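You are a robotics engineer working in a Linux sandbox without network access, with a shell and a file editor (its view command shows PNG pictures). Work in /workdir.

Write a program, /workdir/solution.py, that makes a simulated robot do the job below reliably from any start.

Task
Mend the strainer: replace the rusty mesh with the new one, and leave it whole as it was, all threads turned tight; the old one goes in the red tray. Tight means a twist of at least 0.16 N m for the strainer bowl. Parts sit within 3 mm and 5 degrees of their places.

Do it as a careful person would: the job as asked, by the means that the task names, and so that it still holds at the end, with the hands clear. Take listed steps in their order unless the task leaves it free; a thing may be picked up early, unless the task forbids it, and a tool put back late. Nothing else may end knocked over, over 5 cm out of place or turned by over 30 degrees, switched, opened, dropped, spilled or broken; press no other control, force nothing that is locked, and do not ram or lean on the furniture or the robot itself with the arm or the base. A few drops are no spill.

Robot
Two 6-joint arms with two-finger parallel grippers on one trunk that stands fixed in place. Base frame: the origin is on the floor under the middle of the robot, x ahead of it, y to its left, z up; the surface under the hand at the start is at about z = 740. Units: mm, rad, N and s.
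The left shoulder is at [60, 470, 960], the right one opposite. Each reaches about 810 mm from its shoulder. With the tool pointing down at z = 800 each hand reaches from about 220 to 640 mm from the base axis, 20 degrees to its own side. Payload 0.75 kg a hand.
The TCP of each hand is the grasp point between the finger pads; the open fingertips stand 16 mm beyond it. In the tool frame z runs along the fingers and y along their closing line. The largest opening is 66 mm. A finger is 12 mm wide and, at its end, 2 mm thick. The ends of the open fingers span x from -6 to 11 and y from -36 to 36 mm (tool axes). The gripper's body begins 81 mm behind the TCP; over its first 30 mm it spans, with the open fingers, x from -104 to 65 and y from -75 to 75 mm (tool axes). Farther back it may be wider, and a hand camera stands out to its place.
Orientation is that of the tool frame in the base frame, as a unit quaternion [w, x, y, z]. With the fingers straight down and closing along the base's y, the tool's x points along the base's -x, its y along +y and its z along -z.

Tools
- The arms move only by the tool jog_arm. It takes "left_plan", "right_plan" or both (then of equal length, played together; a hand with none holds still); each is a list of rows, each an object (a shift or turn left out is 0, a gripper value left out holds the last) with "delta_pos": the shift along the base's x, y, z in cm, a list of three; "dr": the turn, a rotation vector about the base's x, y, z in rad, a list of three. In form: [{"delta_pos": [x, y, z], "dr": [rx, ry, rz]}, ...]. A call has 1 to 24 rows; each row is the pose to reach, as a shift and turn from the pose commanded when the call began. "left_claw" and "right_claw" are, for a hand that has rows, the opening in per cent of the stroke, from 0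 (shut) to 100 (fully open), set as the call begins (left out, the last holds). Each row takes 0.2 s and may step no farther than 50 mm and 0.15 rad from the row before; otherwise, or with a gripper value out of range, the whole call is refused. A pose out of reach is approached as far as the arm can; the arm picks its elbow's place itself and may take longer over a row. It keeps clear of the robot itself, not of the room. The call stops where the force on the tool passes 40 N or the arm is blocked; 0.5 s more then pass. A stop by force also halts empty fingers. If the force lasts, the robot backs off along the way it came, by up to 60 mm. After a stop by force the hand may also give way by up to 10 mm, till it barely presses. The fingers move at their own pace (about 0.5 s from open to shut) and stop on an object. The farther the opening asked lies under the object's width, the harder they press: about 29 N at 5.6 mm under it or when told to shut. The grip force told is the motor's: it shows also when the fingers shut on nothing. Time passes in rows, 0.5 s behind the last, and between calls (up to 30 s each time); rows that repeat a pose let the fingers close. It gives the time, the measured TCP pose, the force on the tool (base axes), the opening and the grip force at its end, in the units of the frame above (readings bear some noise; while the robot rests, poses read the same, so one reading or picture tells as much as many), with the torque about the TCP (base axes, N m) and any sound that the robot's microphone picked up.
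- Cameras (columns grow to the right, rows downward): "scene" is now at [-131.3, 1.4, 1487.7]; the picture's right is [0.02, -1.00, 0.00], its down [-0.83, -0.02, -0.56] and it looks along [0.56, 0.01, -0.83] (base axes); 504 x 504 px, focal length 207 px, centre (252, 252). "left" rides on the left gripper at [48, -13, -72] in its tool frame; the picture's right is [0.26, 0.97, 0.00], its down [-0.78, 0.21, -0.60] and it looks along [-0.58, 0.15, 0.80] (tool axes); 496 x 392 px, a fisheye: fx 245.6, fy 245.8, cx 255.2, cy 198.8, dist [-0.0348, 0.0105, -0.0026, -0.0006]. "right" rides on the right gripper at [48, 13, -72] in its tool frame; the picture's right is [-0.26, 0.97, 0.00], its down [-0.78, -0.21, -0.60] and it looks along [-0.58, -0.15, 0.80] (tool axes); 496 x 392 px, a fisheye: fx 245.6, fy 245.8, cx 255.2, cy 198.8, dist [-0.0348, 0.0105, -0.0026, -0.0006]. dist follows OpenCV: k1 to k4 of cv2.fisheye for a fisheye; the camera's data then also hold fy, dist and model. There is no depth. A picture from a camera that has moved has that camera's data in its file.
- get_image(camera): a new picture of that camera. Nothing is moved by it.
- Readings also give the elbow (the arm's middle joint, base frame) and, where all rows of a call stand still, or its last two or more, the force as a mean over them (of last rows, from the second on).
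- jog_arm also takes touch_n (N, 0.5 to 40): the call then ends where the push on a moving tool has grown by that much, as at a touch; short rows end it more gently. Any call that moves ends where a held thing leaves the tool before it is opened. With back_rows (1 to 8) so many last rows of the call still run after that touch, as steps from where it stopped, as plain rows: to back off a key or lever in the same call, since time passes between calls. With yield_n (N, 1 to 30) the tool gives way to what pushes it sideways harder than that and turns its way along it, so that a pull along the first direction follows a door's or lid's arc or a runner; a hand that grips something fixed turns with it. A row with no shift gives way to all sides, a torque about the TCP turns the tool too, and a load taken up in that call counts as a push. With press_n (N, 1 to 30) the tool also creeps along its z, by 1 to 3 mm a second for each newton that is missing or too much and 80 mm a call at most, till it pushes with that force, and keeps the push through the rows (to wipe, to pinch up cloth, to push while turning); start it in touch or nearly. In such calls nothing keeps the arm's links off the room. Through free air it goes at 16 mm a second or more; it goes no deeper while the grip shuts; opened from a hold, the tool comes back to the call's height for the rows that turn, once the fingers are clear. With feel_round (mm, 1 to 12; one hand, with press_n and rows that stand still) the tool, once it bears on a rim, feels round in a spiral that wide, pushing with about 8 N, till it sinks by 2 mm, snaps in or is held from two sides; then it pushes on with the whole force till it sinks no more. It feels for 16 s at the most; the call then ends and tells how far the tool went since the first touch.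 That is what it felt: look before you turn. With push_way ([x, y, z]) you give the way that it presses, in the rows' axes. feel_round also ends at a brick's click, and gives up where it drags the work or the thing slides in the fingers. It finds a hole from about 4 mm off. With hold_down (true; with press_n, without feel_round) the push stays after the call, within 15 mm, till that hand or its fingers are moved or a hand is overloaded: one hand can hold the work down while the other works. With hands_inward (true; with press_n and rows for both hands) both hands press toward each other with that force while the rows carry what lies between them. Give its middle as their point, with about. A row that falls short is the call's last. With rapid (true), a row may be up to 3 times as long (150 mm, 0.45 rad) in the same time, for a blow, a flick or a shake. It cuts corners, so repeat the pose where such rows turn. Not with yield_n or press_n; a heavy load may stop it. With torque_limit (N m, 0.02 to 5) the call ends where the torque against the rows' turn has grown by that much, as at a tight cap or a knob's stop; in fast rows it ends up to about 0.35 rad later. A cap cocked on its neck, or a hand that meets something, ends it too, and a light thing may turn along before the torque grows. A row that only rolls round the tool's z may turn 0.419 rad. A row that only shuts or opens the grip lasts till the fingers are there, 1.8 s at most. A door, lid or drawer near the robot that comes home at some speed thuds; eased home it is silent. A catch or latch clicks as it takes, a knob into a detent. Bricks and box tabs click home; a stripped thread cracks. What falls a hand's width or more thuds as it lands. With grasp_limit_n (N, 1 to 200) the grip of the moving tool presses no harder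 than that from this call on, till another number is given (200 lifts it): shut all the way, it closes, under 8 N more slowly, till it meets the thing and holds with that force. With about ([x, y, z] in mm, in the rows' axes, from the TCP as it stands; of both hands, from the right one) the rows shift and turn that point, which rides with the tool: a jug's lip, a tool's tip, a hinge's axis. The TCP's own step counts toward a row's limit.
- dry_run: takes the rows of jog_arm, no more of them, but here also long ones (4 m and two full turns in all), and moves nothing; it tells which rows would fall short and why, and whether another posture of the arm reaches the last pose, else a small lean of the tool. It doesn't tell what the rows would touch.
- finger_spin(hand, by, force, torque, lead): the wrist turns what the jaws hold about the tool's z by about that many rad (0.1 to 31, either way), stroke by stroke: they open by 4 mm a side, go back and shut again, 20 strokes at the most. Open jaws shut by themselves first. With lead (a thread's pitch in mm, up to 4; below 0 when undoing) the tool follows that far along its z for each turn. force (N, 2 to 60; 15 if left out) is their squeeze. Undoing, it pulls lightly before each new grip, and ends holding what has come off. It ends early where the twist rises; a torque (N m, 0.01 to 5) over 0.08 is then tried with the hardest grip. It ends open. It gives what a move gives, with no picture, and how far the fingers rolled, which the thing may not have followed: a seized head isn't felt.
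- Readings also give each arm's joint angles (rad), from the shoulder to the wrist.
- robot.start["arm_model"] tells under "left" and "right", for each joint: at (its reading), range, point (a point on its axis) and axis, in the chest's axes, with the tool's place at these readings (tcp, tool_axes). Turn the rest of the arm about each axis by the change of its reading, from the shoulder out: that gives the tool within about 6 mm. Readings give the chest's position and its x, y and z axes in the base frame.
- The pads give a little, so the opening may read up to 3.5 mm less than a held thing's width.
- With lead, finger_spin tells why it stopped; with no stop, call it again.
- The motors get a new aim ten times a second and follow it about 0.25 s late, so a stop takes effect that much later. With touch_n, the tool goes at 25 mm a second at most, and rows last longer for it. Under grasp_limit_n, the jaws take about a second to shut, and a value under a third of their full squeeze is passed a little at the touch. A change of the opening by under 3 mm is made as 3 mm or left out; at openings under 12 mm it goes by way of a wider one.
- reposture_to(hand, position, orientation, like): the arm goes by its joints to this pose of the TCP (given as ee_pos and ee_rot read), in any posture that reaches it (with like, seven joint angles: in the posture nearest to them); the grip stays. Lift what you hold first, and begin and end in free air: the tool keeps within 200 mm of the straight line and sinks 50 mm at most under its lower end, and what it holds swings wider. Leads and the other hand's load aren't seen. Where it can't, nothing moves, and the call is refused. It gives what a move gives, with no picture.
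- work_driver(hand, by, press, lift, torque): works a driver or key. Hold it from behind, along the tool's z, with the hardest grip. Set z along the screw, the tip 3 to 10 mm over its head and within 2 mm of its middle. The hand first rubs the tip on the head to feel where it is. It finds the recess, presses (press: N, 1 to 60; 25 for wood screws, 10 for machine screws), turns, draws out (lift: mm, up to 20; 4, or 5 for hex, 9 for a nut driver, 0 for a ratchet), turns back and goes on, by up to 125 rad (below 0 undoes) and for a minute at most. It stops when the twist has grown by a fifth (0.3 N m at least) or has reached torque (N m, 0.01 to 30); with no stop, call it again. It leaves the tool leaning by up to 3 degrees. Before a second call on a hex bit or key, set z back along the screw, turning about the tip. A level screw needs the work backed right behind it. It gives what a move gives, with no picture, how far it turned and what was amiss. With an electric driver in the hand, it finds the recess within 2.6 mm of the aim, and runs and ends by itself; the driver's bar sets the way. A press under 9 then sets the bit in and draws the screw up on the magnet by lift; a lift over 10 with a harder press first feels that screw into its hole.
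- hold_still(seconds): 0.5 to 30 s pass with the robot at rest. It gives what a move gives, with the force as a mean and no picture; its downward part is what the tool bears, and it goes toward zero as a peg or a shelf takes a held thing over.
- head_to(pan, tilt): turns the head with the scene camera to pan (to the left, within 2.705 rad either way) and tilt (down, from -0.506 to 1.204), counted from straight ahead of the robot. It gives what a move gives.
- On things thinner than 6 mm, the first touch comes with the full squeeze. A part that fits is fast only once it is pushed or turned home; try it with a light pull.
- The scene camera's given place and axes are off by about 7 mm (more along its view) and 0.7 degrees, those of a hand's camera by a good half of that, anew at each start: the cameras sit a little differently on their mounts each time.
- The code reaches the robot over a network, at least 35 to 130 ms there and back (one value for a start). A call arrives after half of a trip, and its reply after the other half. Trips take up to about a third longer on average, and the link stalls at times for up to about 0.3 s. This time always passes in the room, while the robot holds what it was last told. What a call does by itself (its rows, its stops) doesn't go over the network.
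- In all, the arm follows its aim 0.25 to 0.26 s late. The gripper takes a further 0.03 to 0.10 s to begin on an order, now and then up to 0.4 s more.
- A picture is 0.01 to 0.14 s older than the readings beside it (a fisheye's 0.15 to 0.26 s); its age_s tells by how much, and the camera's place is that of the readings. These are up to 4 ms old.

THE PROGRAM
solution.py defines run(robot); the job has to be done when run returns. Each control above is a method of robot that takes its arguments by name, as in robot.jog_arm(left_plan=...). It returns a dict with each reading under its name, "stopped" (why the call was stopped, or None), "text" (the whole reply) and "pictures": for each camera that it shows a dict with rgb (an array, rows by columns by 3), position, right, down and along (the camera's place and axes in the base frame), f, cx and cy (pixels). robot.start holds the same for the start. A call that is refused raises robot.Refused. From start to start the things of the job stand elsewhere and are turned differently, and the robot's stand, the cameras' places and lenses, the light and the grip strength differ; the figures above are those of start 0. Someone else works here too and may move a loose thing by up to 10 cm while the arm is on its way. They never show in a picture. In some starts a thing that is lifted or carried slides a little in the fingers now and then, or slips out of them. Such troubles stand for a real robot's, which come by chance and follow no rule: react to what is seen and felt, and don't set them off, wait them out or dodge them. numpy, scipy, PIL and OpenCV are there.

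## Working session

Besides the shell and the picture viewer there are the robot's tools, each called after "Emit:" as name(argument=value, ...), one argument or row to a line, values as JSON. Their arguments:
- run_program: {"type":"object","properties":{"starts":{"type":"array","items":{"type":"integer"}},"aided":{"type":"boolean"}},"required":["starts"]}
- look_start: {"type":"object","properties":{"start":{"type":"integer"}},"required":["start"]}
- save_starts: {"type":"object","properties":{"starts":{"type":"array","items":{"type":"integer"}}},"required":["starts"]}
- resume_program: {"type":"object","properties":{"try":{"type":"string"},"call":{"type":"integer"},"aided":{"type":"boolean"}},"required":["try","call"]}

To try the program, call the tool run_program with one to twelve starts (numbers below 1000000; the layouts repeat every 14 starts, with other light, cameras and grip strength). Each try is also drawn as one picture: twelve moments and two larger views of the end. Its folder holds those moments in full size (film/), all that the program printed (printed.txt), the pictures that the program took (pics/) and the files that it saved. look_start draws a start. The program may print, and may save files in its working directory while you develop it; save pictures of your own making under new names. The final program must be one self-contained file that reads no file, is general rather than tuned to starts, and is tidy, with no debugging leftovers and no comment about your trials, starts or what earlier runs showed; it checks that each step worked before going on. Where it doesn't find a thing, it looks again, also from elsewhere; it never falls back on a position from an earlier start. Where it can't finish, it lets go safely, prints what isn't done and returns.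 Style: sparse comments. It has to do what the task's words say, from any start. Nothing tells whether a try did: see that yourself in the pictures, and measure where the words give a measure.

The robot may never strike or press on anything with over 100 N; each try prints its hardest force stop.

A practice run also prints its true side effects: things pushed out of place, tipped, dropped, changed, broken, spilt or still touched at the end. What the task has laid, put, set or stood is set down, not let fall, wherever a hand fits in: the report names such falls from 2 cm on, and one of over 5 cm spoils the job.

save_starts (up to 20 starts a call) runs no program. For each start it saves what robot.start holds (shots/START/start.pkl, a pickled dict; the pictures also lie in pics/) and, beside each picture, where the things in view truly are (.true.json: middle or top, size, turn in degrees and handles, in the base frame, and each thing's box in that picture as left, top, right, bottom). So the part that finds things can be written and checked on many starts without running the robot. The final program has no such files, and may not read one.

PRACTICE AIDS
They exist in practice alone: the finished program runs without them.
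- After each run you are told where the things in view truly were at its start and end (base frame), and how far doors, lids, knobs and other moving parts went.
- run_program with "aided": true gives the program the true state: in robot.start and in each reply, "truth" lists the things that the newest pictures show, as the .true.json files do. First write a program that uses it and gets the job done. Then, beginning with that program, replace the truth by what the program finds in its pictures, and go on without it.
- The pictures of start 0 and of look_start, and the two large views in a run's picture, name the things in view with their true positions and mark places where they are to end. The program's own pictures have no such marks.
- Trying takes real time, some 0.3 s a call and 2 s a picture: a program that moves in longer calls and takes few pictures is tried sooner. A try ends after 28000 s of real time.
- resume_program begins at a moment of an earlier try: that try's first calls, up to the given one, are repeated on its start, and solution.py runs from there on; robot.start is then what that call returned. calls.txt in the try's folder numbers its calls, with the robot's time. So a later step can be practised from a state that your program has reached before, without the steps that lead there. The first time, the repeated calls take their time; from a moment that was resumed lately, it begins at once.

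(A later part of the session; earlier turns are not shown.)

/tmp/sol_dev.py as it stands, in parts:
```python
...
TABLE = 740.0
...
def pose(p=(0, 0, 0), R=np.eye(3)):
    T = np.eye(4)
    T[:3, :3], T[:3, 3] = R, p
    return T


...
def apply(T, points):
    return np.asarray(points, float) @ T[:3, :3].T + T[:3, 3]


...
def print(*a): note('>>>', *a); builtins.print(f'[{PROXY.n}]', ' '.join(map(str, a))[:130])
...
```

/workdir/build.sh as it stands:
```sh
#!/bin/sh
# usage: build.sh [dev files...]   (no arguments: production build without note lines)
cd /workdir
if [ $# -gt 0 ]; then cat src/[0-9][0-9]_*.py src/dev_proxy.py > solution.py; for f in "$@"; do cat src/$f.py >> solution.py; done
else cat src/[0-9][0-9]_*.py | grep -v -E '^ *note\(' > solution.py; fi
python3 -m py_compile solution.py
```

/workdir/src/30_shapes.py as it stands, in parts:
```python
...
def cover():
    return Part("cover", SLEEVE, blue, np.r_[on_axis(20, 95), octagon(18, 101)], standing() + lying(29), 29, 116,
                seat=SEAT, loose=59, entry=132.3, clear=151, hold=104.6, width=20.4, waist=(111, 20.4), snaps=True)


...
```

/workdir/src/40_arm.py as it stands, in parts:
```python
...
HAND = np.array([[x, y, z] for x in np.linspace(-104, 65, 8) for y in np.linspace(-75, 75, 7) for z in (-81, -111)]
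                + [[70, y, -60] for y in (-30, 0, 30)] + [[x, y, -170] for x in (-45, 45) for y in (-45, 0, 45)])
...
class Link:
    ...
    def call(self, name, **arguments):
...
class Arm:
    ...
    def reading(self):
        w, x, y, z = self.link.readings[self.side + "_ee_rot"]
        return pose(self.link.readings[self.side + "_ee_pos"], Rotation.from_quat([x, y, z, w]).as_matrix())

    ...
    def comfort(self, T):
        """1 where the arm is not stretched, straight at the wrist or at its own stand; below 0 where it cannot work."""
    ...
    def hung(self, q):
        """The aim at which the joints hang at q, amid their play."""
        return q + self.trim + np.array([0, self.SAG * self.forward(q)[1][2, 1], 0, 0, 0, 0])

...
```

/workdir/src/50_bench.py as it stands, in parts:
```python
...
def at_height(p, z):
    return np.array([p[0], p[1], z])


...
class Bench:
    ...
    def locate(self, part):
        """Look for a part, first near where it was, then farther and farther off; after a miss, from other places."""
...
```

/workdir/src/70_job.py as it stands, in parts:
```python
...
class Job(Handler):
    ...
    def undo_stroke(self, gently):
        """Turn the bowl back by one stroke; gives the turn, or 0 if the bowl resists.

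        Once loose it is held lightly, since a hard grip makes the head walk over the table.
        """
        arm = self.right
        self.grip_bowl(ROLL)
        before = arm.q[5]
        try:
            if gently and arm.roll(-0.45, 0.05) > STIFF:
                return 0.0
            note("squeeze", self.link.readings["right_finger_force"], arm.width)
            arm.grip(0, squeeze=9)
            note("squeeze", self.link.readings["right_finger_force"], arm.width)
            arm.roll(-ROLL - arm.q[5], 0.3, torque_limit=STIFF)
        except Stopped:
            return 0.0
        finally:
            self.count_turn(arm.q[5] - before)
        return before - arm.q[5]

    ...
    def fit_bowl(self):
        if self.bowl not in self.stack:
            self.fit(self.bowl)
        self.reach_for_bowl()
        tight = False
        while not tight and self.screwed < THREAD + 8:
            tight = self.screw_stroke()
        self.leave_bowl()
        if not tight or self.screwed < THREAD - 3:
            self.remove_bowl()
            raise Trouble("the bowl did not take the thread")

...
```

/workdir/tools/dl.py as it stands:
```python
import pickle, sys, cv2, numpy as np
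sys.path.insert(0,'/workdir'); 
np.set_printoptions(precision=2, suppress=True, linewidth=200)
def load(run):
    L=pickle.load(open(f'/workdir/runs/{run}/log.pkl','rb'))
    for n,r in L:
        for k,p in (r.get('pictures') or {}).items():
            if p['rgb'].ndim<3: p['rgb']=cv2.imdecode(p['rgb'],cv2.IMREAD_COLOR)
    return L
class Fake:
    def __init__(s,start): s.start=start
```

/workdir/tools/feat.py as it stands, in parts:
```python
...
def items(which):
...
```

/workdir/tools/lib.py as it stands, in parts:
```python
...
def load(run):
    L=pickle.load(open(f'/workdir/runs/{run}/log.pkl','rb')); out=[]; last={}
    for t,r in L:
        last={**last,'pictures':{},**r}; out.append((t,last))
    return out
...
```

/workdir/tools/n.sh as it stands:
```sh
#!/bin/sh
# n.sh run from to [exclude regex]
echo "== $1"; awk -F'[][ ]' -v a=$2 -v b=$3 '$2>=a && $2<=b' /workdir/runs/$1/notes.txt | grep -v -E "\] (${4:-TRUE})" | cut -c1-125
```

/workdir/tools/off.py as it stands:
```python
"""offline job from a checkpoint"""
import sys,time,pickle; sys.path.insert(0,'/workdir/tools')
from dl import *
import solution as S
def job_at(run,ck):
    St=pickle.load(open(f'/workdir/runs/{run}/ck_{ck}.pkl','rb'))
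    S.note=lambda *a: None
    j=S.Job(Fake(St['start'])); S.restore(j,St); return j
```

```bash
cd /workdir && tail -5 runs/052_start353/notes.txt | cut -c1-100; python3 - <<'E'
import pickle,glob
out=[]
for run in sorted(glob.glob('/workdir/runs/04[16]_*')+glob.glob('/workdir/runs/035_*')):
    L=pickle.load(open(run+'/log.pkl','rb')); out.append(max(r.get('right_finger_force',0) for n,r in L))
print(sorted(out))
E
sed -i 's/squeeze=9)/squeeze=8)/' src/70_job.py
cat > src/x10.py <<'E'
RESUME = ('052_start353', 174)
plain_body = body
def body(job):
    job.link.readings.update({k: v for k, v in PROXY._r.start.items() if k != 'pictures'})
    job.link.call('hold_still', seconds=0.5)
    for a in job.arms: a.aim = a.hung(a.q)
    d = at_height(job.H[:3, 3] - [392, -11, 0], 0)
    job.stack = []
    for part, xy in ((job.new, (289, 80)), (job.keeper, (514, -270)), (job.bowl, (511, -134)), (job.old, (353, -344)), (job.cover, (238, 12))):
        part.T = pose(np.r_[xy, TABLE + 4 * (part is job.old)] + d)
    job.cover.lost = True; job.locate(job.cover); job.done = 8
    plain_body(job)
E
./build.sh none x10; tail -3 runs/050_start353/calls.txt | cut -c1-150
```

```text
[169 273s] down 9 0.0428
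[170 274s] down 0 3.45
[174 279s] bowl [ 291.  -159.9  742.4] [ 1.   0.  57.3] 0.761 0.725
[174 279s] TRUE (strainer head (392.0 -11 799.0) -121.0 0)
[174 279s] ===== end
379 707.5 s get_image
380 713.5 s jog_arm
381 715.7 s jog_armTraceback (most recent call last):
  File "<stdin>", line 4, in <module>
FileNotFoundError: [Errno 2] No such file or directory: '/workdir/runs/035_start199/log.pkl'
```

Emit:
resume_program(
  try="050_start353",
  call=381,
)

```text
start 353: the program ran to its end; ended at 1191 s after 377 calls; force stops 0; side effects: none; picture: runs/054_start353/film.png
truly, at the start (base frame, mm): strainer head middle [392.0, -11.0, 799.0], turned -121.0 degrees; new mesh middle [288.0, 210.0, 754.0], turned -82.0 degrees; strainer cover middle [392.0, -11.0, 856.0], turned -121.0 degrees; scrap top [351.0, -342.0, 744.0], turned -57.0 degrees; red tray middle [351.0, -342.0, 755.0], turned -57.0 degrees; strainer board middle [438.0, 260.0, 744.0], turned -82.0 degrees; leaflet middle [745.0, 0.0, 873.0], turned -96.0 degrees
truly, at the end (base frame, mm): strainer head middle [390.0, -12.0, 799.0], turned -120.0 degrees; strainer cover middle [390.0, -12.0, 856.0], turned -1.0 degrees; rusty mesh middle [353.0, -344.0, 770.0], turned -144.0 degrees; scrap top [351.0, -343.0, 744.0], turned -56.0 degrees; red tray middle [351.0, -343.0, 755.0], turned -56.0 degrees; strainer board middle [438.0, 260.0, 744.0], turned -82.0 degrees; purple towel middle [611.0, 518.0, 768.0], its own corners [[577.0, 557.0, 775.0], [549.0, 487.0, 803.0], [700.0, 462.0, 786.0], [702.0, 582.0, 757.0]], 19% lying open; green linen box middle [610.0, 520.0, 775.0], turned -90.0 degrees; banded pack of pillowcases middle [378.0, -786.0, 967.0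], turned 179.0 degrees; banded pack of pillowcases middle [378.0, -786.0, 932.0], turned -178.0 degrees; banded pack of pillowcases middle [377.0, -786.0, 897.0], turned -178.0 degrees
```

```bash
cd /workdir && grep -E '=====|>>>|erect|shift|park|heard|grip [a-z]|stack' runs/054_start353/notes.txt | cut -c1-110; grep screw runs/054_start353/notes.txt | tail -2
```

```text
[221 792s] ===== putting on the new mesh
[221 792s] grip new mesh 0.797 0.14 0
[259 834s] stack 0.77 0.676
[259 834s] ===== pressing on the keeper
[259 834s] grip keeper 1 0.28 0
[285 869s] !! {'heard': 'snap'}
[289 874s] stack 0.797 0.678
[289 874s] ===== screwing on the bowl
[289 874s] grip bowl 1 0.28 0
[317 906s] stack 0.752 0.645
[461 1056s] ===== pressing on the cover
[461 1056s] erect cover left 1.17 (0.3 0 -0.55)
[473 1075s] park [270.  80. 740.] 2.2 0.75 True
[484 1094s] erect cover left 2.49 (0.62 0 0)
[495 1107s] park [ 290. -160.  740.] 0 0.75 False
[506 1130s] grip cover 1 0.28 0
[540 1175s] !! {'heard': 'snap'}
[544 1180s] stack 0.765 0.521
[544 1180s] ===== checking the work
[547 1184s] stack 0.763 0.581
[551 1191s] ===== end
[456 1050s] screw 24.6 0.37
[457 1050s] screw 24.6 0.65
```

View /workdir/runs/054_start353/film.png

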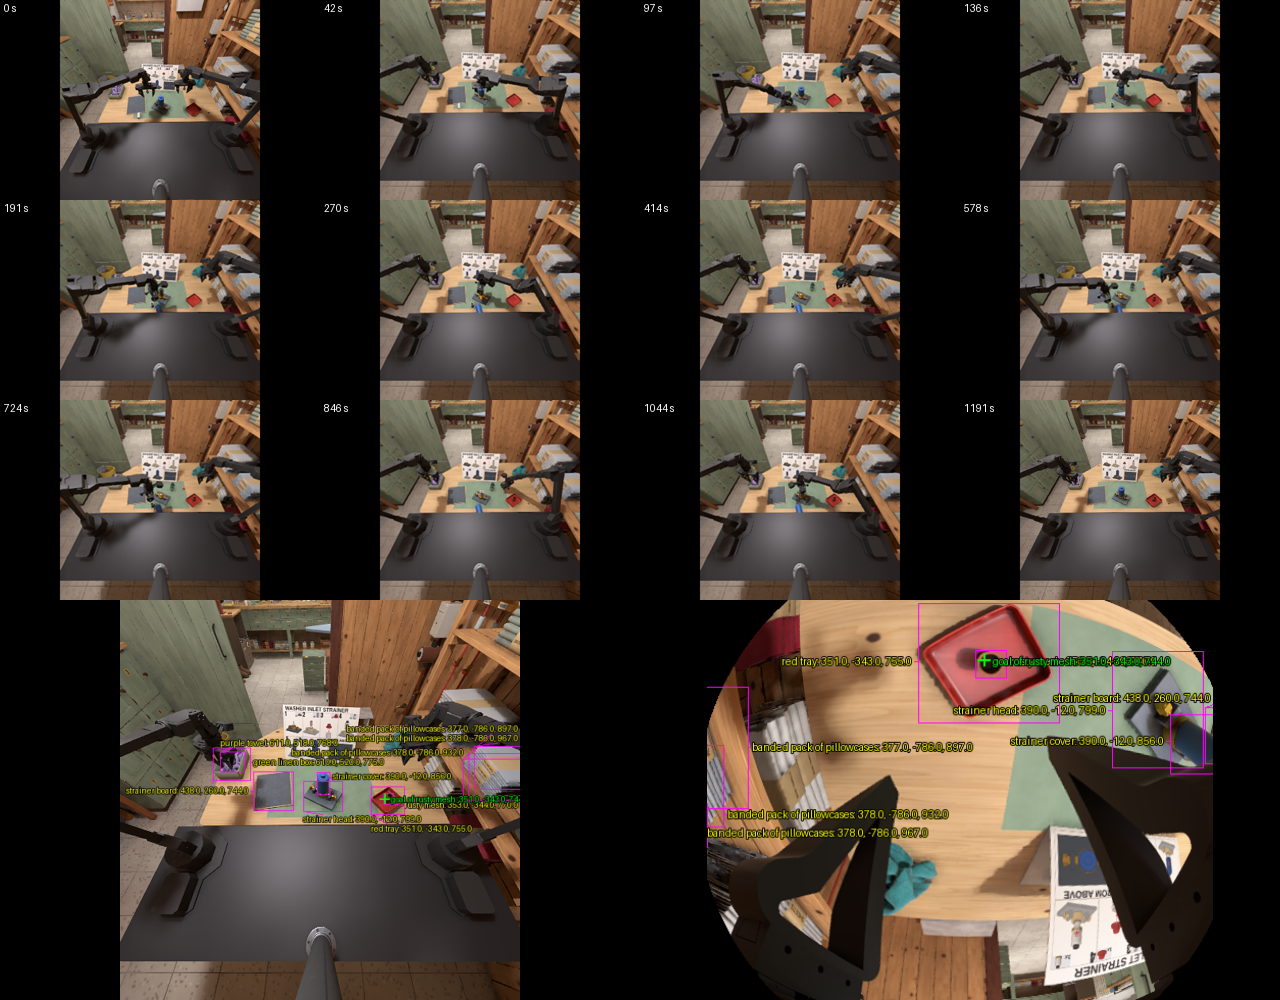

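```bash
cd /workdir && for r in runs/03[0-7]_* runs/04*_* runs/054*; do [ -f $r/notes.txt ] && grep '\] screw' $r/notes.txt | tail -1 | awk '{printf "%s/%s ", $4,$5}'; done; echo; tools/n.sh 054_start353 303 375 'held|align|TRUE' | cut -c1-80
```

```text
18.9/0.58 20.1/0.55 18.9/0.7 18.9/0.51 18.9/0.64 18.9/0.61 18.9/0.53 19/0.56 19.2/0.62 18.9/0.59 19.3/0.72 18.9/0.62 18.9/0.6 19.1/0.64 19.2/0.53 18.9/0.63 18.9/0.56 19.1/0.61 18.9/0.67 18.9/0.8 24.6/0.6 18.9/0.6 18.9/0.65 18.8/0.64 18.9/0.54 18.9/0.76 18.9/0.68 18.9/0.52 18.9/0.56 18.9/0.65 18.9/0.52 18.9/0.56 18.9/0.57 19.6/0.56 18.9/0.61 19/0.53 19.2/0.55 20.7/0.53 19.2/0.63 18.9/0.51 18.9/0.56 18.9/0.7 18.9/0.65 19/0.6 19.2/0.67 18.9/0.54 18.9/0.53 18.9/0.53 18.9/0.56 18.9/0.52 18.9/0.51 18.9/0.61 18.9/0.51 18.9/0.58 19/0.56 19.2/0.55 18.9/0.53 18.9/0.64 19/0.6 18.9/0.59 18.9/0.74 18.9/0.65 19/0.51 24.6/0.65 
== 054_start353
[307 895s] head [373.2 -16.1 738.2] [-0.5  0.3 57.3] 0.759 0.685
[307 895s] rel bowl [ -1.7  -5.  144.7]
[309 897s] head [373.  -15.8 737.3] [-0.4  0.2 57.3] 0.758 0.661
[309 897s] rel bowl [ -0.4   0.3 140.9]
[311 900s] head [371.8 -16.7 739.1] [-0.1  0.2 57.3] 0.731 0.59
[311 900s] rel bowl [ 0.3  0.9 70.4]
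[312 901s] work 61.5 0 65.9
[313 901s] head [372.3 -15.8 738.9] [ 0.   0.3 57.3] 0.761 0.679
[313 901s] rel bowl [-1.7  0.9 66.3]
[317 906s] stack 0.752 0.645
[317 906s] head [373.  -16.1 739.5] [-0.3  0.1 57.3] 0.752 0.698
[320 910s] head [373.3 -16.2 738.5] [-0.1  0.3 57.3] 0.753 0.703
[324 916s] head [369.2 -18.4 739. ] [ 0.8  0.8 57.3] 0.634 0.594
[326 918s] head [369.7 -17.3 740.8] [ 0.5  0.1 57.3] 0.675 0.644
[328 920s] head [369.4 -17.4 741.2] [ 0.6  0.2 57.3] 0.675 0.646
[330 922s] gripped 49
[332 924s] screw 0.891 -0.02
[333 926s] screw 1.79 -0.01
[334 927s] screw 2.69 0.03
[335 928s] screw 3.59 0.01
[336 929s] screw 4.49 0.01
[337 930s] screw 5.39 0.01
[338 931s] screw 5.62 0.03
[341 937s] head [369.6 -17.5 742.4] [ 0.4  0.1 57.3] 0.693 0.662
[343 939s] head [369.4 -17.7 742.1] [ 0.4  0.1 57.3] 0.692 0.666
[345 941s] head [369.4 -17.6 741.8] [ 0.3  0.1 57.3] 0.697 0.663
[347 943s] gripped 48.3
[349 946s] screw 6.52 0.03
[350 947s] screw 7.42 0.05
[351 948s] screw 8.32 0.04
[352 949s] screw 9.21 0.05
[353 950s] screw 10.1 0.1
[354 952s] screw 11 0.05
[355 952s] screw 11.3 0.07
[358 958s] head [369.1 -17.7 741.8] [ 0.3  0.1 57.3] 0.67 0.635
[360 960s] head [369.7 -17.8 742.1] [ 0.3  0.2 57.3] 0.684 0.652
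[362 962s] gripped 48.6
[364 965s] screw 12.2 0.07
[365 966s] screw 13.1 0.08
[366 967s] screw 14 0.05
[367 968s] screw 14.9 0.03
[368 970s] screw 15.8 0.07
[369 971s] screw 16.7 0.07
[370 972s] screw 16.9 0.09
[373 977s] head [369.2 -17.8 740.9] [ 0.4  0.  57.3] 0.681 0.644
[375 979s] head [369.6 -17.6 742.3] [ 0.3  0.1 57.3] 0.682 0.648
```

```bash
cd /workdir && sed -i 's/self.screwed < THREAD + 8:/self.screwed < THREAD + 14:/' src/70_job.py && ./build.sh none && cp -r src keep/src_055; df -h /workdir | tail -1
```

```text
/dev/vda        252G  7.9G   74G  10% /
```

Emit:
run_program(
  starts=[364,365,366,367,368,369,370,371,372,373,374,375],
)

```text
start 364: the program ran to its end; ended at 656 s after 454 calls; force stops 0; side effects: none; picture: runs/055_start364/film.png
truly, at the start (base frame, mm): strainer head middle [438.0, -96.0, 799.0], turned -75.0 degrees; new mesh middle [422.0, 277.0, 774.0], turned 112.0 degrees; strainer cover middle [438.0, -96.0, 856.0], turned -75.0 degrees; scrap top [426.0, -339.0, 744.0], turned -69.0 degrees; red tray middle [426.0, -339.0, 755.0], turned -69.0 degrees; strainer board middle [460.0, 268.0, 744.0], turned -100.0 degrees
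truly, at the end (base frame, mm): strainer head middle [436.0, -98.0, 799.0], turned -75.0 degrees; new mesh middle [436.0, -98.0, 824.0], turned 65.0 degrees; strainer cover middle [436.0, -98.0, 856.0], turned -74.0 degrees; rusty mesh middle [427.0, -338.0, 770.0], turned -99.0 degrees; scrap top [427.0, -339.0, 744.0], turned -69.0 degrees; red tray middle [427.0, -339.0, 755.0], turned -69.0 degrees; strainer board middle [460.0, 268.0, 744.0], turned -100.0 degrees; purple towel middle [661.0, 519.0, 768.0], its own corners [[627.0, 558.0, 775.0], [599.0, 487.0, 803.0], [750.0, 463.0, 786.0], [752.0, 583.0, 757.0]], 19% lying open; green linen box middle [660.0, 520.0, 775.0], turned -90.0 degrees; banded pack of pillowcases middle [428.0, -786.0, 967.0], turned 179.0 degrees; banded pack of pillowcases middle [428.0, -786.0, 932.0], turned -178.0 degrees; banded pack of pillowcases middle [428.0, -786.0, 897.0], turned -178.0 degrees
[172] While taking off the keeper: the keeper does not come off.

start 365: the program ran to its end; ended at 599 s after 412 calls; force stops 0; side effects: none; picture: runs/055_start365/film.png
truly, at the start (base frame, mm): strainer head middle [497.0, -147.0, 799.0], turned -165.0 degrees; new mesh middle [519.0, 122.0, 774.0], turned 180.0 degrees; strainer cover middle [497.0, -147.0, 856.0], turned -165.0 degrees; scrap top [419.0, -397.0, 744.0], turned -71.0 degrees; red tray middle [419.0, -397.0, 755.0], turned -71.0 degrees; strainer board middle [500.0, 188.0, 744.0], turned -89.0 degrees
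truly, at the end (base frame, mm): strainer head middle [496.0, -149.0, 799.0], turned -166.0 degrees; new mesh middle [496.0, -148.0, 824.0], turned 144.0 degrees; strainer cover middle [496.0, -149.0, 856.0], turned 101.0 degrees; rusty mesh middle [421.0, -399.0, 770.0], turned 176.0 degrees; scrap top [419.0, -397.0, 744.0], turned -71.0 degrees; red tray middle [419.0, -397.0, 755.0], turned -71.0 degrees; strainer board middle [500.0, 188.0, 744.0], turned -89.0 degrees; purple towel middle [661.0, 468.0, 768.0], its own corners [[627.0, 507.0, 775.0], [599.0, 437.0, 803.0], [750.0, 412.0, 786.0], [752.0, 532.0, 757.0]], 19% lying open; green linen box middle [660.0, 470.0, 775.0], turned -90.0 degrees
[65] While taking off the cover: the right arm was stopped: stopped in row 7 (right hand): the held thing left the tool; the commanded

start 366: the program ran to its end; ended at 644 s after 477 calls; force stops 0; side effects: none; picture: runs/055_start366/film.png
truly, at the start (base frame, mm): strainer head middle [384.0, -101.0, 799.0], turned -143.0 degrees; new mesh middle [358.0, 218.0, 774.0], turned 162.0 degrees; strainer cover middle [384.0, -101.0, 856.0], turned -143.0 degrees; scrap top [376.0, -346.0, 744.0], turned -76.0 degrees; red tray middle [376.0, -346.0, 755.0], turned -76.0 degrees; strainer board middle [466.0, 267.0, 744.0], turned -88.0 degrees; leaflet middle [736.0, -59.0, 873.0], turned -91.0 degrees; banded pack of pillowcases middle [378.0, -786.0, 967.0], turned 179.0 degrees
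truly, at the end (base frame, mm): strainer head middle [384.0, -102.0, 799.0], turned -143.0 degrees; new mesh middle [384.0, -101.0, 824.0], turned 127.0 degrees; mesh keeper middle [384.0, -102.0, 859.0], turned -138.0 degrees; strainer cover middle [384.0, -102.0, 856.0], turned -144.0 degrees; rusty mesh middle [378.0, -348.0, 770.0], turned -171.0 degrees; scrap top [376.0, -346.0, 744.0], turned -76.0 degrees; red tray middle [376.0, -346.0, 755.0], turned -76.0 degrees; strainer board middle [466.0, 267.0, 744.0], turned -88.0 degrees; purple towel middle [611.0, 518.0, 768.0], its own corners [[577.0, 557.0, 775.0], [549.0, 487.0, 803.0], [700.0, 462.0, 786.0], [702.0, 582.0, 757.0]], 19% lying open; green linen box middle [610.0, 520.0, 775.0], turned -90.0 degrees; banded pack of pillowcases middle [378.0, -786.0, 967.0], turned 179.0 degrees; banded pack of pillowcases middle [378.0, -786.0, 932.0], turned -178.0 degrees; banded pack of pillowcases middle [377.0, -786.0, 897.0], turned -178.0 degrees
[260] While pressing on the keeper: the fingers missed the keeper.

start 367: the program ran to its end; ended at 675 s after 470 calls; force stops 0; side effects: none; picture: runs/055_start367/film.png
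truly, at the start (base frame, mm): strainer head middle [392.0, -11.0, 799.0], turned -121.0 degrees; new mesh middle [288.0, 210.0, 754.0], turned -82.0 degrees; strainer cover middle [392.0, -11.0, 856.0], turned -121.0 degrees; scrap top [351.0, -342.0, 744.0], turned -57.0 degrees; strainer board middle [438.0, 260.0, 744.0], turned -82.0 degrees; red tray middle [351.0, -342.0, 755.0], turned -57.0 degrees
truly, at the end (base frame, mm): strainer head middle [392.0, -15.0, 799.0], turned -123.0 degrees; new mesh middle [392.0, -15.0, 824.0], turned 171.0 degrees; strainer cover middle [392.0, -15.0, 856.0], turned -120.0 degrees; rusty mesh middle [354.0, -343.0, 770.0], turned -142.0 degrees; scrap top [351.0, -342.0, 744.0], turned -57.0 degrees; red tray middle [351.0, -342.0, 755.0], turned -57.0 degrees; strainer board middle [438.0, 260.0, 744.0], turned -82.0 degrees; purple towel middle [611.0, 518.0, 768.0], its own corners [[577.0, 557.0, 775.0], [549.0, 487.0, 803.0], [700.0, 462.0, 786.0], [702.0, 582.0, 757.0]], 19% lying open; green linen box middle [610.0, 520.0, 775.0], turned -90.0 degrees; banded pack of pillowcases middle [378.0, -786.0, 967.0], turned 179.0 degrees; banded pack of pillowcases middle [378.0, -786.0, 932.0], turned -178.0 degrees; banded pack of pillowcases middle [377.0, -786.0, 897.0], turned -178.0 degrees

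start 368: the program ran to its end; ended at 1349 s after 384 calls; force stops 0; side effects: none; picture: runs/055_start368/film.png
truly, at the start (base frame, mm): strainer head middle [382.0, -98.0, 799.0], turned -92.0 degrees; new mesh middle [252.0, 197.0, 774.0], turned 95.0 degrees; strainer cover middle [382.0, -98.0, 856.0], turned -92.0 degrees; scrap top [266.0, -345.0, 744.0], turned -82.0 degrees; red tray middle [266.0, -345.0, 755.0], turned -82.0 degrees; strainer board middle [291.0, 231.0, 744.0], turned -72.0 degrees; leaflet middle [648.0, 69.0, 873.0], turned -109.0 degrees
truly, at the end (base frame, mm): strainer head middle [382.0, -98.0, 799.0], turned -92.0 degrees; new mesh middle [427.0, -279.0, 766.0], turned 57.0 degrees; mesh keeper middle [382.0, -98.0, 859.0], turned -92.0 degrees; strainer bowl middle [382.0, -98.0, 851.0], turned 108.0 degrees; strainer cover middle [563.0, -280.0, 798.0], turned -118.0 degrees; rusty mesh middle [383.0, -98.0, 824.0], turned -92.0 degrees; scrap top [266.0, -345.0, 744.0], turned -82.0 degrees; red tray middle [266.0, -345.0, 755.0], turned -82.0 degrees; strainer board middle [291.0, 231.0, 744.0], turned -72.0 degrees; purple towel middle [511.0, 518.0, 768.0], its own corners [[477.0, 557.0, 775.0], [449.0, 487.0, 803.0], [600.0, 462.0, 786.0], [602.0, 582.0, 757.0]], 19% lying open; green linen box middle [510.0, 520.0, 775.0], turned -90.0 degrees; banded pack of pillowcases middle [278.0, -786.0, 967.0], turned 179.0 degrees; banded pack of pillowcases middle [278.0, -786.0, 932.0], turned -178.0 degrees; teal t-shirt middle [690.0, -513.0, 770.0], its own corners (two of the hem, then the upper outer ends) [[636.0, -529.0, 741.0], [648.0, -467.0, 741.0], [672.0, -417.0, 741.0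], [735.0, -531.0, 741.0]], the middle of its top edge [678.0, -462.0, 773.0], 21% lying open; banded pack of pillowcases middle [277.0, -786.0, 897.0], turned -178.0 degrees
[159] While taking off the bowl: the right arm was stopped: stopped in row 5 (right hand): the held thing left the tool; the commanded p
[200] While taking off the bowl: the bowl is nowhere in sight.
[244] While taking off the bowl: the bowl is nowhere in sight.
[290] While taking off the bowl: the bowl is nowhere in sight.
[338] While taking off the bowl: the bowl is nowhere in sight.
[381] While taking off the bowl: the bowl is nowhere in sight.
[384] NOT DONE taking off the bowl

start 369: the program ran to its end; ended at 609 s after 448 calls; force stops 0; side effects: none; picture: runs/055_start369/film.png
truly, at the start (base frame, mm): strainer head middle [359.0, -150.0, 799.0], turned -45.0 degrees; new mesh middle [373.0, 214.0, 774.0], turned 71.0 degrees; strainer cover middle [359.0, -150.0, 856.0], turned -45.0 degrees; scrap top [403.0, -370.0, 744.0], turned -100.0 degrees; red tray middle [403.0, -370.0, 755.0], turned -100.0 degrees; strainer board middle [462.0, 190.0, 744.0], turned -80.0 degrees
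truly, at the end (base frame, mm): strainer head middle [359.0, -150.0, 799.0], turned -45.0 degrees; new mesh middle [359.0, -150.0, 824.0], turned 85.0 degrees; strainer cover middle [359.0, -150.0, 856.0], turned -44.0 degrees; rusty mesh middle [402.0, -371.0, 770.0], turned -76.0 degrees; scrap top [403.0, -370.0, 744.0], turned -100.0 degrees; red tray middle [403.0, -370.0, 755.0], turned -100.0 degrees; strainer board middle [462.0, 190.0, 744.0], turned -80.0 degrees; purple towel middle [611.0, 468.0, 768.0], its own corners [[577.0, 507.0, 775.0], [549.0, 437.0, 803.0], [700.0, 412.0, 786.0], [702.0, 532.0, 757.0]], 19% lying open; green linen box middle [610.0, 470.0, 775.0], turned -90.0 degrees

start 370: the program ran to its end; ended at 627 s after 447 calls; force stops 0; side effects: none; picture: runs/055_start370/film.png
truly, at the start (base frame, mm): strainer head middle [438.0, -94.0, 799.0], turned -123.0 degrees; new mesh middle [432.0, 219.0, 774.0], turned -54.0 degrees; strainer cover middle [438.0, -94.0, 856.0], turned -123.0 degrees; scrap top [307.0, -319.0, 744.0], turned -92.0 degrees; strainer board middle [479.0, 244.0, 744.0], turned -88.0 degrees; red tray middle [307.0, -319.0, 755.0], turned -92.0 degrees; leaflet middle [750.0, 11.0, 873.0], turned -93.0 degrees
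truly, at the end (base frame, mm): strainer head middle [436.0, -95.0, 799.0], turned -122.0 degrees; new mesh middle [436.0, -95.0, 824.0], turned -91.0 degrees; strainer cover middle [436.0, -95.0, 856.0], turned -124.0 degrees; rusty mesh middle [304.0, -320.0, 770.0], turned -135.0 degrees; scrap top [307.0, -319.0, 744.0], turned -92.0 degrees; red tray middle [307.0, -319.0, 755.0], turned -92.0 degrees; strainer board middle [479.0, 244.0, 744.0], turned -88.0 degrees; purple towel middle [611.0, 519.0, 768.0], its own corners [[577.0, 558.0, 775.0], [549.0, 487.0, 803.0], [700.0, 463.0, 786.0], [702.0, 583.0, 757.0]], 19% lying open; green linen box middle [610.0, 520.0, 775.0], turned -90.0 degrees; banded pack of pillowcases middle [378.0, -786.0, 967.0], turned 179.0 degrees; banded pack of pillowcases middle [378.0, -786.0, 932.0], turned -178.0 degrees; banded pack of pillowcases middle [378.0, -786.0, 897.0], turned -178.0 degrees
[148] While taking off the bowl: the right arm was stopped: stopped in row 9 (right hand): the held thing left the tool; the commanded p

start 371: the program ran to its end; ended at 625 s after 464 calls; force stops 0; side effects: none; picture: runs/055_start371/film.png
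truly, at the start (base frame, mm): strainer head middle [493.0, -66.0, 799.0], turned -149.0 degrees; new mesh middle [424.0, 264.0, 774.0], turned -14.0 degrees; strainer cover middle [493.0, -66.0, 856.0], turned -149.0 degrees; scrap top [384.0, -363.0, 744.0], turned -111.0 degrees; red tray middle [384.0, -363.0, 755.0], turned -111.0 degrees; strainer board middle [476.0, 253.0, 744.0], turned -75.0 degrees
truly, at the end (base frame, mm): strainer head middle [485.0, -71.0, 799.0], turned -147.0 degrees; new mesh middle [485.0, -70.0, 824.0], turned -56.0 degrees; strainer cover middle [485.0, -71.0, 856.0], turned -148.0 degrees; rusty mesh middle [384.0, -361.0, 770.0], turned -134.0 degrees; scrap top [384.0, -363.0, 744.0], turned -111.0 degrees; red tray middle [384.0, -363.0, 755.0], turned -111.0 degrees; strainer board middle [476.0, 253.0, 744.0], turned -75.0 degrees; purple towel middle [611.0, 518.0, 768.0], its own corners [[577.0, 557.0, 775.0], [549.0, 487.0, 803.0], [700.0, 462.0, 786.0], [702.0, 582.0, 757.0]], 19% lying open; green linen box middle [610.0, 520.0, 775.0], turned -90.0 degrees; banded pack of pillowcases middle [378.0, -786.0, 967.0], turned 179.0 degrees; banded pack of pillowcases middle [378.0, -786.0, 932.0], turned -178.0 degrees; banded pack of pillowcases middle [377.0, -786.0, 897.0], turned -178.0 degrees

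start 372: the program ran to its end; ended at 606 s after 401 calls; force stops 0; side effects: none; picture: runs/055_start372/film.png
truly, at the start (base frame, mm): strainer head middle [377.0, -51.0, 799.0], turned -38.0 degrees; new mesh middle [413.0, 267.0, 774.0], turned 146.0 degrees; strainer cover middle [377.0, -51.0, 856.0], turned -38.0 degrees; scrap top [385.0, -307.0, 744.0], turned -100.0 degrees; strainer board middle [440.0, 258.0, 744.0], turned -69.0 degrees; red tray middle [385.0, -307.0, 755.0], turned -100.0 degrees
truly, at the end (base frame, mm): strainer head middle [377.0, -52.0, 799.0], turned -38.0 degrees; new mesh middle [378.0, -52.0, 824.0], turned 75.0 degrees; strainer cover middle [377.0, -52.0, 856.0], turned -39.0 degrees; rusty mesh middle [385.0, -308.0, 770.0], turned -64.0 degrees; scrap top [385.0, -307.0, 744.0], turned -100.0 degrees; red tray middle [385.0, -307.0, 755.0], turned -100.0 degrees; strainer board middle [440.0, 258.0, 744.0], turned -69.0 degrees; purple towel middle [611.0, 518.0, 768.0], its own corners [[577.0, 557.0, 775.0], [549.0, 487.0, 803.0], [700.0, 462.0, 786.0], [702.0, 582.0, 757.0]], 19% lying open; green linen box middle [610.0, 520.0, 775.0], turned -90.0 degrees; banded pack of pillowcases middle [378.0, -786.0, 967.0], turned 179.0 degrees; banded pack of pillowcases middle [378.0, -786.0, 932.0], turned -178.0 degrees; banded pack of pillowcases middle [377.0, -786.0, 897.0], turned -178.0 degrees

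start 373: the program ran to its end; ended at 625 s after 456 calls; force stops 0; side effects: none; picture: runs/055_start373/film.png
truly, at the start (base frame, mm): strainer head middle [443.0, -48.0, 799.0], turned -118.0 degrees; new mesh middle [411.0, 214.0, 774.0], turned 141.0 degrees; strainer cover middle [443.0, -48.0, 856.0], turned -118.0 degrees; scrap top [453.0, -399.0, 744.0], turned -103.0 degrees; red tray middle [453.0, -399.0, 755.0], turned -103.0 degrees; strainer board middle [524.0, 196.0, 744.0], turned -91.0 degrees
truly, at the end (base frame, mm): strainer head middle [440.0, -50.0, 799.0], turned -117.0 degrees; new mesh middle [440.0, -50.0, 824.0], turned 101.0 degrees; strainer cover middle [440.0, -50.0, 856.0], turned -118.0 degrees; rusty mesh middle [450.0, -399.0, 770.0], turned -155.0 degrees; scrap top [453.0, -399.0, 744.0], turned -103.0 degrees; red tray middle [453.0, -399.0, 755.0], turned -103.0 degrees; strainer board middle [524.0, 196.0, 744.0], turned -91.0 degrees; purple towel middle [661.0, 469.0, 768.0], its own corners [[627.0, 508.0, 775.0], [599.0, 437.0, 803.0], [750.0, 413.0, 786.0], [752.0, 533.0, 757.0]], 19% lying open; green linen box middle [660.0, 470.0, 775.0], turned -90.0 degrees

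start 374: the program ran to its end; ended at 478 s after 312 calls; force stops 0; side effects: none; picture: runs/055_start374/film.png
truly, at the start (base frame, mm): strainer head middle [370.0, -13.0, 799.0], turned -114.0 degrees; new mesh middle [373.0, 277.0, 774.0], turned 6.0 degrees; strainer cover middle [370.0, -13.0, 856.0], turned -114.0 degrees; scrap top [419.0, -372.0, 744.0], turned -61.0 degrees; strainer board middle [396.0, 234.0, 744.0], turned -101.0 degrees; red tray middle [419.0, -372.0, 755.0], turned -61.0 degrees; leaflet middle [751.0, 68.0, 873.0], turned -85.0 degrees
truly, at the end (base frame, mm): strainer head middle [370.0, -13.0, 799.0], turned -114.0 degrees; new mesh middle [371.0, -12.0, 824.0], turned 77.0 degrees; mesh keeper middle [283.0, 34.0, 748.0], turned -98.0 degrees; strainer bowl middle [586.0, -209.0, 786.0], turned 51.0 degrees; strainer cover middle [325.0, -182.0, 798.0], turned -124.0 degrees; rusty mesh middle [421.0, -373.0, 770.0], turned -156.0 degrees; strainer board middle [396.0, 234.0, 744.0], turned -101.0 degrees; purple towel middle [611.0, 518.0, 768.0], its own corners [[577.0, 557.0, 775.0], [549.0, 487.0, 803.0], [700.0, 462.0, 786.0], [702.0, 582.0, 757.0]], 19% lying open; green linen box middle [610.0, 520.0, 775.0], turned -90.0 degrees; red tray middle [419.0, -372.0, 755.0], turned -61.0 degrees
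[272] While pressing on the keeper: the keeper is not where it was.
[288] While pressing on the keeper: the right arm fell short.
[304] While pressing on the keeper: the right arm fell short.
[306] While pressing on the keeper: the right arm fell short.
[308] While pressing on the keeper: the right arm fell short.
[310] While pressing on the keeper: the right arm fell short.
[312] While letting go: the right arm fell short.
[312] NOT DONE pressing on the keeper

start 375: the program ran to its end; ended at 721 s after 492 calls; force stops 0; side effects: none; picture: runs/055_start375/film.png
truly, at the start (base frame, mm): strainer head middle [391.0, -60.0, 799.0], turned -116.0 degrees; new mesh middle [356.0, 167.0, 774.0], turned 12.0 degrees; strainer cover middle [391.0, -60.0, 856.0], turned -116.0 degrees; scrap top [290.0, -352.0, 744.0], turned -94.0 degrees; strainer board middle [346.0, 236.0, 744.0], turned -82.0 degrees; red tray middle [290.0, -352.0, 755.0], turned -94.0 degrees; leaflet middle [687.0, -45.0, 873.0], turned -76.0 degrees
truly, at the end (base frame, mm): strainer head middle [395.0, -57.0, 799.0], turned -117.0 degrees; new mesh middle [395.0, -56.0, 824.0], turned 42.0 degrees; strainer cover middle [395.0, -57.0, 856.0], turned -117.0 degrees; rusty mesh middle [291.0, -351.0, 770.0], turned -143.0 degrees; scrap top [290.0, -352.0, 744.0], turned -94.0 degrees; red tray middle [290.0, -352.0, 755.0], turned -94.0 degrees; strainer board middle [346.0, 236.0, 744.0], turned -82.0 degrees; purple towel middle [561.0, 518.0, 768.0], its own corners [[527.0, 557.0, 775.0], [499.0, 487.0, 803.0], [650.0, 462.0, 786.0], [652.0, 582.0, 757.0]], 19% lying open; green linen box middle [560.0, 520.0, 775.0], turned -90.0 degrees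; banded pack of pillowcases middle [328.0, -786.0, 967.0], turned 179.0 degrees; banded pack of pillowcases middle [328.0, -786.0, 932.0], turned -178.0 degrees; banded pack of pillowcases middle [327.0, -786.0, 897.0], turned -178.0 degrees
[168] While taking off the keeper: the keeper does not come off.
[203] While taking off the keeper: the keeper does not come off.
[270] While putting on the new mesh: the new mesh is not where it was.
```

```bash
cd /workdir; tools/n.sh 055_start368 155 170 | cut -c1-140; grep seated runs/055_start3*/notes.txt runs/0[34]*/notes.txt | cut -c1-100; tools/n.sh 055_start374 268 312 | cut -c1-140
```

```text
== 055_start368
[155 265s] pull 8 4.36
[156 267s] pull 12 8.86
[157 267s] held [16.1 -0.1 62.3] [-16.2   0.1 -55. ] 0.622
[157 267s] head [391.4 -96.9 739.6] [-0.4  0.3 57.3] 0.684 0.566
[157 267s] rel bowl [-2.2  1.1 74.6]
[158 271s] lifted 3.2
[158 271s] park [310.  60. 740.] 0 0.75 False
[159 276s] !! {'stopped': 'stopped in row 5 (right hand): the held thing left the tool; the commanded pose is now the measure
[159 276s] >>> While taking off the bowl: the right arm was stopped: stopped in row 5 (right hand): the held thing left the t
[162 279s] search bowl [348.6 -16.1 950.8] [ 357.  -112.8  770.2] [-0.   0.1  1. ] 0.42
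[165 297s] search bowl [340. -70. 740.] [ 372.4 -161.8  752.3] [-0.  0.  1.] 0.363
[169 318s] search bowl [340.  60. 740.] [394.9 -28.  761.7] [-1.   0.1 -0. ] 0.28
runs/055_start370/notes.txt:[153 258s] seated [-0.9 -0.5  1.4] 0.776 0.752
runs/033_start140/notes.txt:[69 130s] seated [ 0.3 -0.   1.8] 0.79 0.77
runs/033_start142/notes.txt:[140 247s] seated [-1.3 -0.9  2.4] 0.779 0.736
runs/034_start147/notes.txt:[146 242s] seated [-1.6 -1.1  2.6] 0.797 0.761
runs/035_start201/notes.txt:[283 443s] seated [ 7.1 -3.9 -4.1] 0.334 0.288
runs/036_start212/notes.txt:[142 263s] seated [-1.6 -1.6  4.3] 0.767 0.733
runs/041_start319/notes.txt:[81 156s] seated [-0.2 -0.1  2.2] 0.794 0.764
runs/044_start325/notes.txt:[383 556s] seated [  6.2   4.9 -13.2] 0.337 0.264
runs/046_start344/notes.txt:[316 490s] seated [ 6.1 -4.7 -3.9] 0.3 0.26
runs/046_start347/notes.txt:[80 135s] seated [-0.4 -0.   2.7] 0.781 0.76
runs/048_start344/notes.txt:[316 490s] seated [ 5.8 -4.5 -5.1] 0.309 0.256
== 055_start374
[269 406s] stack 0.727 0.648
[269 406s] head [375.2 -24.9 740.1] [-0.1  0.8 57.3] 0.727 0.671
[269 406s] ===== pressing on the keeper
[269 406s] grip keeper 0.899 0.21 -0.5
[272 411s] keeper [284.4  81.6 726.7] [-0.1  0.2 57.3] 0.342 0.297
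[272 411s] >>> While pressing on the keeper: the keeper is not where it was.
[278 424s] search keeper [292.9  79.8 747.4] [287.9  24.4 739.5] [-0.  0.  1.] 0.747
[281 427s] search keeper [287.8  24.5 748. ] [287.7  25.2 739. ] [0. 0. 1.] 0.817
[281 427s] grip keeper 0.585 0.42 -1
[285 437s] keeper [285.8  19.5 739. ] [-0.1  0.2 57.3] 0.854 0.813
[285 437s] align [ -2.7  -6.8 -10.5] 0.522
[287 439s] keeper [285.5  19.2 739.1] [-0.1  0.2 57.3] 0.856 0.845
[287 439s] align [-1.6 -0.   0.4] 0.372
[288 440s] >>> While pressing on the keeper: the right arm fell short.
[294 454s] search keeper [285.4  19.2 747.6] [287.6  25.4 739.8] [0. 0. 1.] 0.808
[297 457s] search keeper [287.7  25.4 748.3] [287.1  25.9 740.4] [0. 0. 1.] 0.799
[297 457s] grip keeper 0.598 0.42 -1
[301 467s] keeper [285.5  19.5 739.1] [-0.2  0.2 57.3] 0.852 0.811
[301 467s] align [ -5.5  -3.9 -10.6] 1.41
[303 469s] keeper [285.7  19.3 739.2] [-0.3  0.1 57.3] 0.856 0.837
[303 469s] align [-2.9 -0.4  1. ] 0.564
[304 471s] >>> While pressing on the keeper: the right arm fell short.
[306 472s] >>> While pressing on the keeper: the right arm fell short.
[308 474s] >>> While pressing on the keeper: the right arm fell short.
[310 476s] >>> While pressing on the keeper: the right arm fell short.
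[312 478s] >>> While letting go: the right arm fell short.
[312 478s] >>> NOT DONE pressing on the keeper
```

```bash
cd /workdir && cat > /tmp/t8.py <<'E'
import sys; sys.path.insert(0,'/workdir/tools')
from off import *
run='055_start374'
L=pickle.load(open(f'/workdir/runs/{run}/log.pkl','rb'))
j=job_at(run,269); arm=j.right
print('bias',arm.bias*1e3,arm.offset, 'limits',arm.limits.tolist())
for k in (286,288,289,290,302,304,305,306,308,310):
    n,r=L[k]; j.link.readings.update(r)
    b=S.apply(arm.reading(),S.HAND); i=(b[:,0]-np.interp(b[:,2],[825,865],[168,140])).argmin()
    print(k,len(r['_call'][1]['right_plan']),r['right_ee_pos'],arm.q,'wrist',arm.reading()[:3,3]-arm.hand_length*arm.reading()[:3,2],'nearest',b[i],S.HAND[i],'comfort %.2f'%arm.comfort(arm.tool))
    for kk,v in r.items():
        if 'reach' in kk: print('      ',kk[:250],str(v)[:330])
E
python3 /tmp/t8.py
```

```text
bias [ 0.   7.5 14.7 49.3 16.7  5.6] [ 18.4 -18.5  11. ] limits [[-3.05433, 3.05433], [-1.81514, 1.22173], [0.03491, 3.10669], [-3.05433, 3.05433], [-1.8326, 2.19911], [-3.05433, 3.05433]]
286 7 [273.3, 47.0, 794.4] [ 1.3  0.8  1.3 -0.5  0.9  1.5] wrist [185.1  29.3 972.7] nearest [166.9 103.4 838.1] [ 65.  75. -81.] comfort 1.00
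288 6 [273.9, 47.1, 785.7] [ 1.3  0.8  1.3 -0.6  0.9  1.5] wrist [184.7  28.9 963.5] nearest [167.6 103.8 829.2] [ 65.  75. -81.] comfort 0.94
       right hand out of reach, approached as far as the arm can row 3 (row 3: the arm would meet the robot's body; short by 10.0 mm and 0.0 rad)
289 2 [273.7, 47.0, 784.2] [ 1.3  0.8  1.3 -0.6  0.9  1.5] wrist [184.   29.2 961.8] nearest [167.4 104.  827.3] [ 65.  75. -81.] comfort 0.86
290 17 [273.1, 38.0, 946.5] [ 1.3  0.6  1.2 -0.5  1.2  1.3] wrist [ 182.2   25.5 1123.9] nearest [ 149.4   65.6 1076.5] [  45.   45. -170.] comfort 1.00
302 7 [274.8, 47.5, 793.9] [ 1.3  0.8  1.3 -0.5  0.9  1.5] wrist [186.2  30.8 972.1] nearest [168.7 104.7 837.2] [ 65.  75. -81.] comfort 1.00
304 8 [274.0, 46.8, 777.3] [ 1.3  0.8  1.3 -0.6  0.9  1.5] wrist [185.1  28.9 955.3] nearest [167.6 103.4 820.8] [ 65.  75. -81.] comfort 0.71
       right hand out of reach, approached as far as the arm can row 4 (row 4: the arm would meet the robot's body; short by 9.0 mm and 0.0 rad)
305 2 [273.6, 47.2, 776.9] [ 1.3  0.8  1.3 -0.6  0.9  1.5] wrist [185.1  28.9 955. ] nearest [167.3 103.7 820.7] [ 65.  75. -81.] comfort 0.70
306 17 [273.6, 47.2, 776.9] [ 1.3  0.8  1.3 -0.6  0.9  1.5] wrist [185.1  28.9 955. ] nearest [167.3 103.7 820.7] [ 65.  75. -81.] comfort 0.70
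       right hand out of reach, approached as far as the arm can row 1 (row 1: the arm would meet the robot's body; short by 3.0 mm and 0.0 rad)
308 17 [273.6, 47.2, 776.9] [ 1.3  0.8  1.3 -0.6  0.9  1.5] wrist [185.1  28.9 955. ] nearest [167.3 103.7 820.7] [ 65.  75. -81.] comfort 0.70
       right hand out of reach, approached as far as the arm can row 1 (row 1: the arm would meet the robot's body; short by 5.0 mm and 0.0 rad)
310 17 [273.6, 47.2, 776.9] [ 1.3  0.8  1.3 -0.6  0.9  1.5] wrist [185.1  28.9 955. ] nearest [167.3 103.7 820.7] [ 65.  75. -81.] comfort 0.70
       right hand out of reach, approached as far as the arm can row 1 (row 1: the arm would meet the robot's body; short by 4.0 mm and 0.0 rad)
```

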